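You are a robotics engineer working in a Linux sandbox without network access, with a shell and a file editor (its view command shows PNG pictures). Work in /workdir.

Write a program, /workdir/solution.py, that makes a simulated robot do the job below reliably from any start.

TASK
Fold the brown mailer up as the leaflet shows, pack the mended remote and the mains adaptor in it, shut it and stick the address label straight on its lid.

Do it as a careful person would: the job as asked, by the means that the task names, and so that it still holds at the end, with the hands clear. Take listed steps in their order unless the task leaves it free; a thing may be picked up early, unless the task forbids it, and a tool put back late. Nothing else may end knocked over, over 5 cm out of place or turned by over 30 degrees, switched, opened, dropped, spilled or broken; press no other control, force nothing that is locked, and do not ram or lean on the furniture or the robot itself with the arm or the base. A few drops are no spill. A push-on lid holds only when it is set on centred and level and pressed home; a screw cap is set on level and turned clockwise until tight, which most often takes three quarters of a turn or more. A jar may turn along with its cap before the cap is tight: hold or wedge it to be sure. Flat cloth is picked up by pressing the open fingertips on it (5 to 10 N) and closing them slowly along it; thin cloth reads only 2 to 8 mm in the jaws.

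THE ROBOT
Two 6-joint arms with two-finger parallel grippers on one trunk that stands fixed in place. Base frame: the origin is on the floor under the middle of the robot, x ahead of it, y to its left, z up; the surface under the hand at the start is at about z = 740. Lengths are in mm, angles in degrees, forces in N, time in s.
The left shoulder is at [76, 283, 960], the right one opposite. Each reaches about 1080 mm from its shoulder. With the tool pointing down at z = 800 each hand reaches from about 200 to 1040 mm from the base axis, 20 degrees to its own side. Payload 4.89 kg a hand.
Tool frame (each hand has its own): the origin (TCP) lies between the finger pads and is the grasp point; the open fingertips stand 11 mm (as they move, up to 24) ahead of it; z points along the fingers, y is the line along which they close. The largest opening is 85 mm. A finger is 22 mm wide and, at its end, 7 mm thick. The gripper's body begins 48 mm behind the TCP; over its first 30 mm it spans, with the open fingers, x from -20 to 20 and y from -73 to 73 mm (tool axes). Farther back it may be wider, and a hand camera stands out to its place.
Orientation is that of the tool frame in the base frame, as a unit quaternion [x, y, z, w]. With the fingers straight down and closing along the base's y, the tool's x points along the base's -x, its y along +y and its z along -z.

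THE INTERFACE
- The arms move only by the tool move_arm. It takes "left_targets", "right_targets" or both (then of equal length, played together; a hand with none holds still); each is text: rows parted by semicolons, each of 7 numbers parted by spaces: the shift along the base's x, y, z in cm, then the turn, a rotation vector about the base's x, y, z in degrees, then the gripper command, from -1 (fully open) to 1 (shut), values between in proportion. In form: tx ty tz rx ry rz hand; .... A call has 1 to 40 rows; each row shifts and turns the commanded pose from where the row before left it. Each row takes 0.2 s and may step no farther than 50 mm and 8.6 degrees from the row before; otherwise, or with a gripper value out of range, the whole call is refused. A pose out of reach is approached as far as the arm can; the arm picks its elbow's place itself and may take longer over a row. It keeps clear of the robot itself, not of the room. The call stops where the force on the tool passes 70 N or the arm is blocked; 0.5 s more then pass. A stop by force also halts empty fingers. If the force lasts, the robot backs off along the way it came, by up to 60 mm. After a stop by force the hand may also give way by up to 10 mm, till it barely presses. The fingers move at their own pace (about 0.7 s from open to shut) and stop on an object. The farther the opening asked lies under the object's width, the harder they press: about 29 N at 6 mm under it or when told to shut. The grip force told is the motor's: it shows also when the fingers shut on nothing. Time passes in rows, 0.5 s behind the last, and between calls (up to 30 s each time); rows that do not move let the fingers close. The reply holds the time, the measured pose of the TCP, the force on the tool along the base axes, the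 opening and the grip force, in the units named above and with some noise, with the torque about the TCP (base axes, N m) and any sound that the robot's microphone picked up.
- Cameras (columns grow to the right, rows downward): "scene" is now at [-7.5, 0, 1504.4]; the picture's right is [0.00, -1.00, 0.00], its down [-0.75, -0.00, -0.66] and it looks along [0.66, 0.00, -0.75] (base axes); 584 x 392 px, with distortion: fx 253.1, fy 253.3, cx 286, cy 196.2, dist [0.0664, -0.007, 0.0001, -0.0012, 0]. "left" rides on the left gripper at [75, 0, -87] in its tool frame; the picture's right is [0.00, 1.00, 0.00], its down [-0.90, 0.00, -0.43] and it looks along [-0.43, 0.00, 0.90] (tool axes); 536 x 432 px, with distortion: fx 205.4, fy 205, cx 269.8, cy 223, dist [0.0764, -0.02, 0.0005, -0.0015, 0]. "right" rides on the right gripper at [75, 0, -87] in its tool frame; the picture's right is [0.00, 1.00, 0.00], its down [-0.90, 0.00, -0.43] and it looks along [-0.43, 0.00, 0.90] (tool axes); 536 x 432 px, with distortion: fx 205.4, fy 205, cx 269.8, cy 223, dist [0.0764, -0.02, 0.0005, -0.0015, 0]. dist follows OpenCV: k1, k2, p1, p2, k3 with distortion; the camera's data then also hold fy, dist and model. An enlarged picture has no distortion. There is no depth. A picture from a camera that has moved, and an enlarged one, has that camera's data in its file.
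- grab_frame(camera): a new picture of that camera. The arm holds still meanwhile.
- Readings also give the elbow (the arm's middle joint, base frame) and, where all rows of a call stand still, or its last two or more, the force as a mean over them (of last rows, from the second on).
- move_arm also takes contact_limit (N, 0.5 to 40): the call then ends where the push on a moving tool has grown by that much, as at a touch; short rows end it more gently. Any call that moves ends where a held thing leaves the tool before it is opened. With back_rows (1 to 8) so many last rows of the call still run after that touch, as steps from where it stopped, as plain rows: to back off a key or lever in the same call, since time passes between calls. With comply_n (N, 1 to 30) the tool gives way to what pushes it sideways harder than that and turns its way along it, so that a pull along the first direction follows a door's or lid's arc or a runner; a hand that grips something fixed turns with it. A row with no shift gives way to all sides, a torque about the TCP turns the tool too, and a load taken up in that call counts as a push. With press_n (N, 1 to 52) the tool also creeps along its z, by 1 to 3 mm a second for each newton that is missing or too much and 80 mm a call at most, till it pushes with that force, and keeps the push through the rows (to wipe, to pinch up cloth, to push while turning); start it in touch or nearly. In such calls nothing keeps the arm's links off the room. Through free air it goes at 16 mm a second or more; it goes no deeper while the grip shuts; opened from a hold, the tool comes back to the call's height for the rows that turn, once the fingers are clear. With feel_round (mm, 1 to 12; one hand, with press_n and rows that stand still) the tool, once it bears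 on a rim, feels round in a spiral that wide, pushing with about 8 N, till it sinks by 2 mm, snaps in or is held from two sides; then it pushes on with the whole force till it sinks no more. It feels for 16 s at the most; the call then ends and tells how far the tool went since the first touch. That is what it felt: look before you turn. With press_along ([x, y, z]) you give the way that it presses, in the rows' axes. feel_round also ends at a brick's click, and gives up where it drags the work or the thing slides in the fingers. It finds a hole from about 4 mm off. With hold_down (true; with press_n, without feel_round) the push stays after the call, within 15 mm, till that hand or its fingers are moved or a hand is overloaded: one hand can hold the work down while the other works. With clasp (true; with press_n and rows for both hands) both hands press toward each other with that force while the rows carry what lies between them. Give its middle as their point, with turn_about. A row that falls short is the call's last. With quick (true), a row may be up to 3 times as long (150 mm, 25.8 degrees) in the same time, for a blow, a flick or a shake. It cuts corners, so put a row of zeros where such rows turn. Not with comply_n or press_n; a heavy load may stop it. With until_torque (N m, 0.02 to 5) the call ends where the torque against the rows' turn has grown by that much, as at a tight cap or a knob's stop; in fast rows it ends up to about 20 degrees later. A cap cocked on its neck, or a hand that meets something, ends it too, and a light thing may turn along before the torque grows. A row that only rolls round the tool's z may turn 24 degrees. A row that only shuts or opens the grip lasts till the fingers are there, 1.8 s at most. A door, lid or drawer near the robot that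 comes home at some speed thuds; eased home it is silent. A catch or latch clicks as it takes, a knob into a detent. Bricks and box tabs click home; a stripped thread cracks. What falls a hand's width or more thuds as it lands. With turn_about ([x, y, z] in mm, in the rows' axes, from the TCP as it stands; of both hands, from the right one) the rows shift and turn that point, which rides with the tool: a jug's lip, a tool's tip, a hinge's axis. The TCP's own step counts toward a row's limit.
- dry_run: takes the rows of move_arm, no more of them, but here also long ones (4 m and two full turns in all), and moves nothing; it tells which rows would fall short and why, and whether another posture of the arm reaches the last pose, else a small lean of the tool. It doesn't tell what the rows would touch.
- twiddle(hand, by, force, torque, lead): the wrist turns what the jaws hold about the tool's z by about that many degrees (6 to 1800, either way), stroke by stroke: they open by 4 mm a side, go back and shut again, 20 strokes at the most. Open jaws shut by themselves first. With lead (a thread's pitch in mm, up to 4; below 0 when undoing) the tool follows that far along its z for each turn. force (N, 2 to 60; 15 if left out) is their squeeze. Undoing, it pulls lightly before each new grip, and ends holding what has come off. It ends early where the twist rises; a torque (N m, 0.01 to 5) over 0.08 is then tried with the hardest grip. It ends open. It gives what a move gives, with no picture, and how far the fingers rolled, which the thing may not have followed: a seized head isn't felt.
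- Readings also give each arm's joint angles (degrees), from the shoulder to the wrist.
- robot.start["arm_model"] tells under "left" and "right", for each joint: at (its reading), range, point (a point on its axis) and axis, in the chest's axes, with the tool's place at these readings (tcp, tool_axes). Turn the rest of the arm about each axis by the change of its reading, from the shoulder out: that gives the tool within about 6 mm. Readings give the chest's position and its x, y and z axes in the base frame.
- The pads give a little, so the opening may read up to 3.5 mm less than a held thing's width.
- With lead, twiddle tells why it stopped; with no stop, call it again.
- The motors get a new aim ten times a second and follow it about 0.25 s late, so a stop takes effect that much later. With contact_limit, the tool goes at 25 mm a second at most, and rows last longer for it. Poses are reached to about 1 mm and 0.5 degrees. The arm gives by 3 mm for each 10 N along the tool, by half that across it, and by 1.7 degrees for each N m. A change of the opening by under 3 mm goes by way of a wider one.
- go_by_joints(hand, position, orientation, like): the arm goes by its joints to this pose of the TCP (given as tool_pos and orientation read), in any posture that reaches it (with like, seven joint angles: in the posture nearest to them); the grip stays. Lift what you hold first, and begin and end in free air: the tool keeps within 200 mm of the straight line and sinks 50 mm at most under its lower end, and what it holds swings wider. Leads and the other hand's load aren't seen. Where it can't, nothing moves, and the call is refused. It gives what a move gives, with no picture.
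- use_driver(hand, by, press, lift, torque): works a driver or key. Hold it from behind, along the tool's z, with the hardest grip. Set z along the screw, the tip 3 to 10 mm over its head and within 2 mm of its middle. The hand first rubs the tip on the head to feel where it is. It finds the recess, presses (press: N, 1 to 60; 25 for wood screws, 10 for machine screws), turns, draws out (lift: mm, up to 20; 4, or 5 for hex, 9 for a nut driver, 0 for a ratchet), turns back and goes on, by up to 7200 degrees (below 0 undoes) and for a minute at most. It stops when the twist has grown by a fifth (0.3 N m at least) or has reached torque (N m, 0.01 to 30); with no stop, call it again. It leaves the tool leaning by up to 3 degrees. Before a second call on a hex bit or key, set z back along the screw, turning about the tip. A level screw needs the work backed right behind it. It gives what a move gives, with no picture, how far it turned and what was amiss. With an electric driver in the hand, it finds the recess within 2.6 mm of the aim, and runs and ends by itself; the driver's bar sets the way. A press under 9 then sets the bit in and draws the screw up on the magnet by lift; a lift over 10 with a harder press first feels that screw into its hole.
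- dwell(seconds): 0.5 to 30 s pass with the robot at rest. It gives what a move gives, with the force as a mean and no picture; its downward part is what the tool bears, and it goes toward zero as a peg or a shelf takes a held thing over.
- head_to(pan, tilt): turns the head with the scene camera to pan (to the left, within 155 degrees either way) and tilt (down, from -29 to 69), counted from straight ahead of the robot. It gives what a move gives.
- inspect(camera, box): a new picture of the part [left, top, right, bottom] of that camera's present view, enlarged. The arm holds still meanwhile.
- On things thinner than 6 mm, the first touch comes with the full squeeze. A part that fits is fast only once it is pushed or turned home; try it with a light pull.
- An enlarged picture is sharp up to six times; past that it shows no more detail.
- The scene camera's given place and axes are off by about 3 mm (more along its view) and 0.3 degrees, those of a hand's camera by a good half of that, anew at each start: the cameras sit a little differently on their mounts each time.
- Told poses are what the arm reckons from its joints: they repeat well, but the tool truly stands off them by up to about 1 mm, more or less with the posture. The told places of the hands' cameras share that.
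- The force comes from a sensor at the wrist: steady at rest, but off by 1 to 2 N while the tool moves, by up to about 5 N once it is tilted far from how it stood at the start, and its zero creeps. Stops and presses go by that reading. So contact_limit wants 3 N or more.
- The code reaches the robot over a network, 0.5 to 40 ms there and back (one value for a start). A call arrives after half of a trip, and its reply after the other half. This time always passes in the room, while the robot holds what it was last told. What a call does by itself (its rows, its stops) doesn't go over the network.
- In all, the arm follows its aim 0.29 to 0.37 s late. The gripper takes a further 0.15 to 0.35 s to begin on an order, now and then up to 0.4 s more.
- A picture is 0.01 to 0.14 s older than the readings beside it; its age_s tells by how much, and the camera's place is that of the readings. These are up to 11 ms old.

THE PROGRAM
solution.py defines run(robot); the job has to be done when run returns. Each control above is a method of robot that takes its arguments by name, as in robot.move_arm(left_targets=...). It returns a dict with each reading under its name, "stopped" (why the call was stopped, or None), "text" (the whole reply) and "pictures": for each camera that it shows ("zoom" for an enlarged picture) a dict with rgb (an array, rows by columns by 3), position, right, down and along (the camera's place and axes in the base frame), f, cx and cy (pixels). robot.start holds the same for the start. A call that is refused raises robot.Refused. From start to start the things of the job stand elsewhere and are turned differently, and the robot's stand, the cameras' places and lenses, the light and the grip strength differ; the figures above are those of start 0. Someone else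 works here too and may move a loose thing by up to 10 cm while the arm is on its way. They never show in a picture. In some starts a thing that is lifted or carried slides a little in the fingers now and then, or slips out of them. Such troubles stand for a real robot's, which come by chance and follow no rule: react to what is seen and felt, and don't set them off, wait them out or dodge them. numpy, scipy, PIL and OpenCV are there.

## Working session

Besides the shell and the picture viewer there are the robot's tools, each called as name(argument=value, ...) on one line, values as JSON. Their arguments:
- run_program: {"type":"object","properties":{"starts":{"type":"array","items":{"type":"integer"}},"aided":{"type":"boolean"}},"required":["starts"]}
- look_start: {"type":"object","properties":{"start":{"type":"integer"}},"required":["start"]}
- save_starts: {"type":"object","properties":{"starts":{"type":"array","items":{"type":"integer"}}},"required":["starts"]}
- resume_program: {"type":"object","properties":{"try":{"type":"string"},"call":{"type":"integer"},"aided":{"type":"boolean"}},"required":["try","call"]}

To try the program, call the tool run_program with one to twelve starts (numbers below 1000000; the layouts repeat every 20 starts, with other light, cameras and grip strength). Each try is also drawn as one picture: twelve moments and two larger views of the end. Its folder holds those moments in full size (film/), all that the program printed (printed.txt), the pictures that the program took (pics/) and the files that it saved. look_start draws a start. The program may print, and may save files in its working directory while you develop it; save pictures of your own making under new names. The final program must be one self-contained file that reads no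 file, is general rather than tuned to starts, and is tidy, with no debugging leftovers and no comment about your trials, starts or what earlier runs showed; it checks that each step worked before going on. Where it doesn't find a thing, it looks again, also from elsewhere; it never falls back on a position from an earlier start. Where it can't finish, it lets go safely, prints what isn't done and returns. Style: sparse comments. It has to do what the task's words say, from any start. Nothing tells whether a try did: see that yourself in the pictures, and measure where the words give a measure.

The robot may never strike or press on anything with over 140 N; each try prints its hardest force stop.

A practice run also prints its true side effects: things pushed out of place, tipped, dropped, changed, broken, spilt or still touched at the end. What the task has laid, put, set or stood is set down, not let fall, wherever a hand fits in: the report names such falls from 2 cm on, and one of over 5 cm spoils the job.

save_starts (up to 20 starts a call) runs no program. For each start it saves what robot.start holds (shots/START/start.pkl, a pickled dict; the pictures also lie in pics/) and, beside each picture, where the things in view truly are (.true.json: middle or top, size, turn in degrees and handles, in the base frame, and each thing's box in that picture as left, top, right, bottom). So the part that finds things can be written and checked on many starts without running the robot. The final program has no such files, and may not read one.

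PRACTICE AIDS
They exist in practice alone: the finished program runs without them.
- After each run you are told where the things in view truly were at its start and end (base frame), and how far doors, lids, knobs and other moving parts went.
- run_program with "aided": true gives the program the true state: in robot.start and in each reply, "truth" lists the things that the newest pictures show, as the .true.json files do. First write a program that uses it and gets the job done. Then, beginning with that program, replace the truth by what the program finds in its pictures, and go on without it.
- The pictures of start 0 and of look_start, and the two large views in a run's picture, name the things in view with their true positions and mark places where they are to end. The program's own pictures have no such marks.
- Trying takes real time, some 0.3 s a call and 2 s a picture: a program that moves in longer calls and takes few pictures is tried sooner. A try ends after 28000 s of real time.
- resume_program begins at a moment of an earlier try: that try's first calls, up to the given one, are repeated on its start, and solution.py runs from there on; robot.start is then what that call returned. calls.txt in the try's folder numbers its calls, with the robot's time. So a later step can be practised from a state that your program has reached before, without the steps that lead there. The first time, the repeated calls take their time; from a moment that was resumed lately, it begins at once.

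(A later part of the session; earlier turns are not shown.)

```bash
cd /workdir; wc -l dev/*.py
```

```text
   266 dev/core.py
   247 dev/core2.py
    17 dev/data.py
    98 dev/dbg.py
    58 dev/dbg_old.py
    21 dev/e1.py
    22 dev/e10.py
    18 dev/e11.py
    33 dev/e2.py
    17 dev/e3.py
    22 dev/e4.py
    31 dev/e5.py
    12 dev/e6.py
     9 dev/e7.py
    11 dev/e8.py
    19 dev/e9.py
     7 dev/ed.py
    66 dev/fake.py
    50 dev/feas.py
    52 dev/feas2.py
   227 dev/find.py
   274 dev/fold.py
    19 dev/gr.py
   434 dev/job.py
    18 dev/lay.py
    79 dev/lib0.py
    15 dev/mont.py
    25 dev/off.py
    28 dev/ortho.py
    64 dev/pack.py
   164 dev/plan.py
    32 dev/res.py
   104 dev/see.py
    20 dev/sil.py
     9 dev/t1.py
     5 dev/t10.py
    23 dev/t11.py
    16 dev/t12.py
     9 dev/t13.py
    10 dev/t14.py
    15 dev/t15.py
    24 dev/t16.py
     9 dev/t2.py
    12 dev/t3.py
    16 dev/t4.py
     8 dev/t5.py
    14 dev/t6.py
    13 dev/t7.py
    34 dev/t8.py
     7 dev/t9.py
     9 dev/tri.py
   362 dev/work.py
    25 dev/x.py
  3199 total
```

```bash
cd /workdir/dev; cat job.py
```

```text
LID_HINGE, LABEL_PLACE = vec(-10, 62, 66.5), (20, 2)


class Job(Worker):
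    def __init__(self, robot):
        super().__init__(robot)
        self.tabs, self.packed, self.corner, self.label = {-1: 0, 1: 0}, {}, None, None

    def begin(self, work, ready, pin, newtons, brace=(0, 0)):
        """One hand pins the mailer down while the other waits over its first pose."""
        keep = HAND[-SIDE[work]]
        self.travel({work: self.box.carry(ready), keep: self.box.carry(pin)})
        self.fix()
        self.arms.settle(work, self.over(self.box.carry(ready), 90 + ready.p[2] / 2))
        self.hold(keep, self.box.carry(pin), newtons, brace)
        self.fix([work])

    def watch(self, hand, off, height):
        """A pose from which a hand sees the box from its own side."""
        return self.lookout(hand, Frame(*self.box.o, self.site.table.yaw).moved(SIDE[hand] * off, 0), height)

    def confirm(self, angles, play=15):
        """Looks whether the loose creases stay bent as they should."""
        self.angles.update(angles)
        self.overview()
        if any(abs(self.angles.get(name, 0) - angles[name]) > play for name in self.loose):
            raise Slip('the card does not stay as it was folded')
        self.angles.update(angles)
        self.loose = ()

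    def lift_edge(self, hand, R, hinge, outward, length, thrust):
        """Breaks a crease by pushing on the panel's edge and raising it by friction."""
        arms, box = self.arms, self.box
        hinge, outward = vec(*hinge, 1.5), vec(*outward, 0)
        inward = -box.R @ outward
        corner = dict(x=-11.0 * np.sign(R[:, 0] @ outward), y=-4.3 * np.sign(round(R[2, 1], 2)))

        def at(radius, angle, off=0.0):
            p = hinge + outward * (radius * cos(angle) + off * sin(angle)) + UP * (radius * sin(angle) - off * cos(angle))
            return box.pose(p, R, 0.0, **corner)

        arms.settle(hand, at(length + 8, 0, -6), 10)
        if arms.touch(hand, at(length + 8, 0, 7)):
            hinge[2] += arms.pose(hand).p[2] - at(length, 0, 1.5).p[2]
        radius, sink = length - thrust * GIVE * 0.6, 2.5
        arms.move({hand: at(length + 7, 0, 0.5)})
        zero = arms.force(hand)
        for _ in range(6):
            arms.move({hand: at(radius, 0, sink)}, 3)
            force = (zero - arms.force(hand)) @ inward
            high = arms.pose(hand).p[2] - at(length, 0, 1.5).p[2]
            if high > 0.7:
                sink += high
                arms.move({hand: [at(radius + force / 3 + 1, 0, sink - high)] * 2})
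            elif force > thrust - 2:
                break
            radius -= max(0.0, thrust - force) * GIVE * 1.1
        self.follow()
        shift = (arms.pose(hand).p - at(length, 0).p) @ box.R @ outward
        if abs(shift) > 9:
            raise Slip('the finger did not meet the edge')
        radius = length + (arms.aim[hand].p - arms.pose(hand).p) @ box.R @ outward
        box.o -= inward * shift
        arms.move({hand: [at(radius, a, sink) for a in range(3, 43, 3)]})
        if (zero - arms.force(hand)) @ inward < thrust / 4:
            raise Slip('the finger lost the edge')
        arms.move({hand: [at(length + 2, 42), at(length + 6, 20, 3), at(length + 6, 0, -3)]}, 10)
        self.follow()

    def beneath(self, R, hinge, outward, length, angle):
        """The pose in which the side of the finger bears a raised panel's edge."""
        hinge, outward = vec(*hinge, 1.5), vec(*outward, 0)
        slope = R[:, 2] @ outward / R[2, 2]
        edge = hinge + (outward * cos(angle) + UP * sin(angle)) * length + outward * 1.5 * sin(angle)
        depth = min(edge[2] - 5 - 22 * abs(slope), np.interp(angle, (20, 70), (20, 12)))
        return self.box.pose(edge - (UP + outward * slope) * depth, R, 0.0, x=-11.0 * np.sign(R[:, 0] @ outward))

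    def fold_over(self, hand, R, hinge, outward, length, to):
        """Pushes a raised panel over and keeps it there till the crease has set."""
        arms, box = self.arms, self.box
        root, out = vec(*hinge, 1.5), vec(*outward, 0)

        def under(angle):
            return self.beneath(R, hinge, outward, length, angle)

        def upon(angle):
            normal = out * sin(angle) - UP * cos(angle)
            stand = 1.5 + 11 * abs(normal @ R[:, 0]) + 4.3 * abs(normal @ R[:, 1])
            return box.pose(root + (out * cos(angle) + UP * sin(angle)) * (length - 19) + normal * stand, R)

        arms.move({hand: under(15).shifted(box.R @ out * 8)}, 15)
        sweep = [under(a) for a in range(15, 76, 6)] + [upon(a) for a in np.linspace(90, to, 8)]
        arms.move({hand: sweep}, 10)
        arms.wait(6)
        arms.move({hand: sweep[:9:-1] + [under(0.6 * to - 15)]}, 15)
        self.follow()

    def crease_wing(self, side):
        hand, R = HAND[side], attitude(-2 * side, 0, CAMERA[side])
        wing = (89.3 * side, 192), (side, 0), 55.7
        pin = HERE.pose((-25 * side, 192, 3), attitude(-20 * side, 0, CAMERA[-side]), x=11)
        self.loose = ('wing', side),
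        self.begin(hand, HERE.pose((164 * side, 192, 0), R), pin, 26, (4 * side, 0))
        if ('wing', side) not in self.angles:
            self.lift_edge(hand, R, *wing, 11)
        self.fold_over(hand, attitude(8 * side, 0, CAMERA[side]), *wing, 160)
        self.confirm({('wing', side): 96}, 17)

    def crease_flap(self):
        R, flap = attitude(-22, -2, 90), ((0, 238.5), (0, 1), 58)
        self.loose = 'flap',
        self.begin('left', HERE.pose((0, 315, 0), R), stance(0, 145, 3, 22, 0, 90), 34, (0, 8))
        if 'flap' not in self.angles:
            self.lift_edge('left', R, *flap, 16)
        self.fold_over('left', R, *flap, 93)
        self.confirm({'flap': 53}, 20)

    def raise_back(self):
        """Leads the back wall by the lid's wing. Both creases are softened first, so that the lid can be bent back out of the way."""
        arms = self.arms

        def on_wing(wall, lid, gap=0.0, frame=None):
            pads = vec(89.3, 59 + 65 * cos(wall), 1.5 + 65 * sin(wall)) + turn(x=lid) @ vec(0, 55, 26)
            return (frame or self.box).pose(pads, attitude(0, 22 - lid, 90), gap, z=tip_reach(0) - tip_reach(gap) - 18)

        wall = self.angles.get('back', 0)
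        start, self.loose = (wall, wall + self.angles.get('lid', 0)), ('back', 'lid')
        self.begin('right', on_wing(*start, 40, HERE), HERE.pose((-25, -25, 3), attitude(-15, -25, 90), x=11), 34)
        arms.settle('right', on_wing(*start, 40), 10)
        self.pinch('right', 'wing')
        for seconds, *turns in ((3, start, (0, 82)), (3, (0, 82), (0, 5), (80, 80)),
                                (7, (80, 80), (50, 45), (36, 20), (34, 5), (40, 0), (60, 0), (90, 15), (120, 30), (140, 40), (158, 48)),
                                (0.5, (158, 48), (90, 25)))[2 * (wall > 0):]:
            arms.move({'right': [on_wing(*x) for x in between([start, *turns[1:]], 6)]}, 10)
            arms.wait(seconds)
            start = turns[-1]
        self.let_go('right', 40, 60)
        self.follow()
        self.confirm({'back': 82, 'lid': -64, ('ear', -1, 1): -30, ('ear', 1, 1): -30})

    def raise_front(self):
        R = attitude(-15, 2, 90)
        self.loose = 'front',
        self.begin('left', HERE.pose((22, -143, 0), R), HERE.pose((48, 20, 3), attitude(22, 0, 180), x=11), 38, (0, -9))
        if 'front' not in self.angles:
            self.lift_edge('left', R, (22, -59), (0, -1), 65, 15)
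        self.fold_over('left', attitude(-20, -12, 90), (-35, -59), (0, -1), 65, 149)
        self.confirm({'front': 85, ('ear', -1, -1): -10, ('ear', 1, -1): -10})

    def fold_ear(self, side, end):
        arms, hand = self.arms, HAND[side]
        up, inner = vec(0, end * cos(85), sin(85)), vec(0, -end * sin(85), cos(85))

        def on_ear(angle, gap=0.0, height=34.0):
            along = vec(side * cos(angle), 0, 0) + inner * sin(angle)
            p = vec(97.4 * side, 59 * end, 1.5) + along * 45 + up * (height + tip_reach(0) - tip_reach(gap))
            return self.box.pose(p, attitude(0, 5 * end, 90 + side * end * (90 - angle)), gap)

        self.travel({hand: on_ear(-8, 55)}, 85 if end < 0 else 110)
        arms.settle(hand, on_ear(-8, 55), 10)
        self.pinch(hand, 'ear')
        arms.move({hand: [on_ear(a) for a in np.linspace(-8, 150, 28)]}, 12)
        arms.wait(6)
        arms.move({hand: [on_ear(a) for a in np.linspace(150, 88, 9)]})
        if arms.gap(hand) < 1.5:
            raise Slip('the ear slipped out of the fingers')
        arms.grip(hand, 24)
        arms.move({hand: on_ear(88, 24, 85)})
        self.follow()
        self.angles['ear', side, end] = 88

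    def raise_side(self, side):
        """Breaks the side wall's three creases and curls it up against the ears."""
        arms, hand = self.arms, HAND[side]
        R, panel = attitude(-2 * side, 0, CAMERA[side]), ((169 * side, 0), (side, 0), 66)

        def behind(u, w):
            return self.box.pose((u * side, 0, w), attitude(20 * side, 0, CAMERA[side]), x=-11)

        self.travel({hand: self.box.pose((254 * side, 0, 0), R)}, 85)
        if ('inner', side) not in self.angles:
            self.lift_edge(hand, R, *panel, 9)
        sweep = [self.beneath(attitude(4 * side, 0, CAMERA[side]), *panel, a) for a in range(12, 55, 6)]
        arms.move({hand: sweep[0].shifted(self.box.R @ vec(8 * side, 0, 0))}, 15)
        arc = [behind(*p) for p in ((195, 52), (186, 64), (176, 82), (150, 97), (115, 106), (82, 105), (66, 92), (62, 78))]
        arms.move({hand: sweep + arc}, 10)
        self.angles.update({('wall', side): 40, ('top', side): 12, ('inner', side): 30})
        arms.move({hand: [behind(75, 105), behind(120, 110), behind(205, 90)]}, 20)
        self.follow()

    def lock_side(self, side):
        """Gathers the wall between the fingers and draws it down till its tabs click. The palm then seats it."""
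        arms, hand = self.arms, HAND[side]

        def astride(u, w, gap, out=0.0, ahead=42.0):
            return self.box.pose((u * side, ahead * 0.57, w), attitude(out * side, -ahead, 90), gap, y=-side * gap / 2)

        arms.move({hand: astride(200, 58, 52, 45, 0)})
        zero, arms.clicks = arms.force(hand), 0
        gather = (140, 58, 52, 45, 0), (113, 52, 52, 42, 0), (103.5, 56, 50, 20, 0), (103, 56, 46, 0, 0), (103, 46, 42, 0, 0), (103, 27, 34), (103, 27, 27)
        arms.move({hand: [astride(*p) for p in gather]}, 8)
        # The hand rises while it shuts, or the tabs would jam on the floor.
        for p in (103, 29, 21), (103, 31, 17), (103, 33, 13.5), (103, 34, 10), (97.5, 35, 0):
            arms.move({hand: [astride(*p)] * 2}, 4)
        height, presses = 28.0, 0
        for _ in range(14):
            arms.move({hand: [astride(97.5, height, 0)] * 3}, 4)
            lack = 40 - (arms.force(hand) - zero)[2]
            height -= min(4.0, lack * GIVE)
            presses += lack < 5
            if presses == 4:
                break
        arms.wait(4)
        self.tabs[side] += arms.clicks
        arms.grip(hand, 20)
        arms.move({hand: [astride(107, 45, 22), astride(107, 85, 22, 0, 30)]}, 12)
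        self.follow()
        if self.tabs[side] < 2:
            raise Slip('the tabs did not click')

    def fold_side(self, side):
        pin = HERE.pose((-40 * side, 0, 3), attitude(-22 * side, 0, CAMERA[-side]), x=11)
        self.loose = ('wall', side), ('inner', side)
        self.begin(HAND[side], stance(170 * side, -60, 100, 0, 0, CAMERA[side]), pin, 26)
        for end in (-1, 1):
            if self.angles['ear', side, end] < 45:
                self.fold_ear(side, end)
        if ('wall', side) not in self.angles:
            self.raise_side(side)
        self.loose = ('wall', side),
        self.lock_side(side)
        self.confirm({(part, side): 90 for part in ('wall', 'top', 'inner')} | {'front': 85, 'back': 85, 'lid': -64})

    def pack(self, name):
        """Sets an item down in the box, rolled so that the hand clears the nearer wall."""
        v, lean, floor = (28, 17, 3) if name == 'remote' else (np.clip(self.packed['remote'] - 47, -27, -19), -10, 8)

        def inside(grip):
            return self.box.carry(grip.pose(attitude(0, -lean, CAMERA[SIDE[grip.hand]]), (0, v, floor + grip.width / 2 * sin(abs(lean)))))

        def merit(grip):
            return min(self.grasps(grip, [self.site.items[name]])[0][0], self.site.room(grip.hand, inside(grip))[1], 15)

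        grip = max(self.grips(name), key=merit)
        if not self.load:
            self.pick(grip)
        other = HAND[-SIDE[grip.hand]]
        self.travel({grip.hand: inside(grip).opened(0), other: self.watch(other, 260, 300)})
        self.check_load()
        self.fix()
        self.set_down(inside(grip), 9)
        self.site.items[name] = self.box.moved(0, v, 90)
        fit = fit_item(self.overview(), Frame(*self.box.at((0, v, 3)), self.box.yaw + 90), name)
        place = fit.frame if fit.share() > 0.35 else self.seek(name)
        corners = self.box.local(place.at(rectangle(*ITEMS[name][:2])))
        if np.abs(corners[:, 0]).max() > 88 or np.abs(corners[:, 1] - 4).max() > 57:
            self.site.items[name] = place
            raise Slip('the %s does not lie well in the box' % name)
        self.packed[name] = corners[:, 1].mean()
        del self.site.items[name]

    def raise_lid(self):
        """Leaves the lid about upright: by its wing if it lies back, by its flap if it has sprung open again."""
        arms, now = self.arms, 87 + self.angles.get('lid', 0)

        def behind_flap(lid):
            return self.box.pose(LID_HINGE + turn(x=lid) @ vec(0, 155.5, 41) - UP * 22, attitude(0, 0, 90), x=-11)

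        def on_wing(lid, gap=0.0):
            return self.box.pose(vec(89.3, 64.7, 66.3) + turn(x=lid) @ vec(0, 68, 24), attitude(0, 45 - lid, 90), gap)

        if now < 62:
            self.travel({'right': on_wing(now, 40)})
            arms.settle('right', on_wing(now, 40), 10)
            self.pinch('right', 'wing')
            arms.move({'right': [on_wing(a) for a in np.linspace(now, 102, 16)] + [on_wing(102)] * 3 + [on_wing(90)]}, 10)
            self.let_go('right', 30, 60)
        elif now > 102:
            path = [behind_flap(a) for a in np.linspace(now, 45, 18)]
            start = path[0].shifted(self.box.R @ vec(0, -30, 0))
            self.travel({'right': start})
            arms.settle('right', start, 10)
            arms.move({'right': path}, 12)
            arms.wait(6)
            arms.move({'right': path[:-9:-1]}, 12)
        self.angles['lid'] = -10
        self.travel({'right': self.box.carry(stance(70, -10, 255, 0, 0, 90))})
        self.follow()
        self.fix(['right'])

    def shut_lid(self):
        """The front finger leads the tuck flap in behind the front wall, then the rear one presses the lid home."""
        arms = self.arms

        def on_flap(lid, flap, radius, lean):
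            p = LID_HINGE + turn(x=lid) @ (vec(0, 114.5, 0) + turn(x=flap) @ vec(0, radius, -1.5))
            return self.box.pose(p, attitude(0, lean, 180), 60, y=30)

        def on_lid(lid, radius, lean):
            return self.box.pose(LID_HINGE + turn(x=lid) @ vec(0, radius, -1.5), attitude(0, lean, 180), 85, y=-42.5)

        self.loose = 'lid', 'flap'
        self.begin('right', stance(89, 116, self.safe() + 20, 0, 20, 90, 40), stance(-107, -10, 68, -20, 0, 0), 34)
        if self.angles.get('lid', 0) < 65:
            self.raise_lid()
            stops = ((55, 55, 35, 10), (83, 58, 36, 8), (119, 72, 38, -3), (141, 98, 40, -15), (145, 117, 40, -14), (153, 115, 35, -7), (161, 112, 28, -4))
            path = [on_flap(*x) for x in between(stops, 5)]
            self.travel({'right': path[0]})
            arms.settle('right', path[0], 10)
            if arms.move({'right': path}, 10, contact_limit=12):
                raise Slip('the tuck flap did not go in')
        arms.move({'right': [on_lid(*x) for x in between(((163, 54, 0), (165, 56, 12), (176, 76, 15)), 3)]}, 10)
        arms.touch('right', on_lid(190, 76, 15), 10)
        arms.wait(7)
        if (arms.pose('right').p - on_lid(180, 76, 15).p)[2] > 8:
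            raise Slip('the lid does not go home')
        arms.move({'right': arms.aim['right'].shifted(UP * 40)}, 10)
        self.loose = 'lid',
        self.confirm({'back': 90, 'lid': 90, 'flap': 90}, 19)

    def on_label(self, label, height, corner, twist, radius, angle, tilt=None, gap=0.0, finger=0):
        """A pose on the label's loose front strip, which hinges 15 mm before its middle."""
        R = attitude(0, (angle if tilt is None else tilt) - 90, twist)
        p = corner, -15.3 - radius * cos(angle), height + radius * sin(angle)
        return label.pose(p, R, gap, y=finger * np.sign(R[2, 1]) * gap / 2)

    def peel_label(self):
        """Lifts a corner of the label and draws it off. Returns which corner is held, and how."""
        arms, site = self.arms, self.site
        self.travel(self.alone('right', self.lookout('right', site.label.moved(0, -20), 190)), 190)
        fit = Fit(self.look(['right']), site.label, [LABEL], [0], BRIGHT, (7, 4, 3))
        if not fit.share() > 0.7:
            site.label = find_label(self.look_over(site.label.o, 260, 330), site.table) or site.label
            raise Slip('the label is not where it was')
        label = site.label = fit.frame

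        def room(corner, twist, top):
            poses = [self.on_label(label, 75.2, corner, twist, *p) for p in ((60, 35), (20, 35), (20, top), (110, top))]
            poses += [self.on_label(self.box.moved(*LABEL_PLACE), LID_TOP + up, corner, twist, 20, 35) for up in (0, 110)]
            return min(site.room('right', stack(poses), False)[1].min(), 20) + top / 10 + corner / 8

        corner, twist, top = max(itertools.product((-36, 36), (0, 180), (90, 82, 75)), key=lambda way: room(*way))
        at = lambda *args: self.on_label(label, 75.2, corner, twist, *args)
        self.travel({'right': at(45, -12, 35, 22, -1)}, 130)
        for pose in (at(45, -12, 35, 22, -1), at(21, -18, 35, 22, -1), at(20, 35, 35, 22)):
            arms.settle('right', pose, 5)
        arms.grip('right', 0)
        arms.move({'right': [at(20, a) for a in np.linspace(35, top, 12)]}, 4)
        start, zero = arms.aim['right'], arms.force('right')
        for up, roll in ((2, 0), (4, 3), (7, 4), (12, 4), (100, 0)):
            Q = turn(*label.R @ vec(0, -roll * np.sign(corner), 0))
            arms.move({'right': Pose(start.p + UP * up, Q @ start.R, 0)}, 3)
            if up == 12 and (zero - arms.force('right'))[2] > 8:
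                arms.move({'right': start}, 3)
                raise Slip('the label would not come off')
        return corner, twist

    def label_on_lid(self):
        views = self.overview()
        fit = Fit(views, self.box.moved(*LABEL_PLACE), [rectangle(92, 92, LID_TOP)], [0], -WARM)
        if not fit.share() > 0.5:
            raise Slip('the label is not on the lid')
        return fit.frame

    def stick_label(self):
        """Lays the label down from its far edge, while the other hand keeps the box from following the glued finger."""
        arms, pin = self.arms, HERE.pose((-58, 15, LID_TOP), attitude(-20, 0, 0), x=11)
        corner, twist = self.corner = self.corner or self.peel_label()

        def arc(angle):
            return self.box.moved(*LABEL_PLACE).pose((corner, 46 - 78.5 * cos(angle), LID_TOP + 78.5 * sin(angle)), attitude(0, -55, twist))

        def flat(*args):
            return self.on_label(self.box.moved(*LABEL_PLACE), LID_TOP, corner, twist, 20, 35, *args)

        self.travel({'right': arc(52), 'left': self.box.carry(pin)}, 190)
        self.fix(['left'])
        self.hold('left', self.box.carry(pin), 12)
        arms.move({'right': arc(52)}, 15)
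        self.corner = None
        arms.move({'right': [arc(a) for a in (44, 35, 25, 15)] + [flat()]}, 3)
        arms.move({'right': [flat(35, 10, -1)] * 4})
        self.let_go('right', 10, 35)
        self.label = self.label_on_lid()

    def press_label(self):
        arms, R = self.arms, attitude(0, 0, 90)
        self.travel(self.alone('right', self.label.pose((0, 0, LID_TOP), R)), 120)
        for v, u in itertools.product((31, 0, -31), (-31, 0, 31)):
            above = self.label.pose((u, v, LID_TOP + (8 if v >= 0 else 25)), R)
            arms.move({'right': [self.over(arms.aim['right'], above.p[2] - 24 - TABLE_Z), above]}, 15)
            arms.touch('right', self.label.pose((u, v, LID_TOP - 8), R), 7)
            arms.wait(0.5)
        self.loose = 'lid',
        self.label = self.label_on_lid()
        if self.angles.get('lid', 0) < 70:
            raise Trouble('the lid has come open')
        if abs(wrap(self.label.yaw - self.box.yaw)) > 6:
            raise Trouble('the label lies askew')

    def steps(self):
        return [(0, 'crease the right wing', self.crease_wing, 1), (0, 'crease the left wing', self.crease_wing, -1),
                (1, 'crease the tuck flap', self.crease_flap), (2, 'raise the back wall', self.raise_back),
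                (3, 'raise the front wall', self.raise_front), (4, 'lock the right side', self.fold_side, 1),
                (5, 'lock the left side', self.fold_side, -1), (6, 'pack the remote', self.pack, 'remote'),
                (6, 'pack the adaptor', self.pack, 'adaptor'), (6, 'shut the lid', self.shut_lid),
                (6, 'stick the label on', self.stick_label), (6, 'press the label down', self.press_label)]

    def attempt(self, stage, what, step, *args):
        for tried in range(5):
            try:
                if tried:
                    self.recover()
                if not self.corner and not (self.load and step == self.pack):
                    self.make_room(stage)
                return step(*args)
            except Slip as slip:
                print('Trying again to %s: %s.' % (what, slip))
        raise Trouble('it did not work in five tries')


def run(robot):
    job = Job(robot)
    steps = job.steps()
    try:
        job.survey()
        while steps:
            job.attempt(*steps[0])
            steps.pop(0)
    except (Trouble, Slip, robot.Refused) as trouble:
        print('Stopped: %s. Not done: %s.' % (trouble, ', '.join(step[1] for step in steps)))
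        job.give_up()
```

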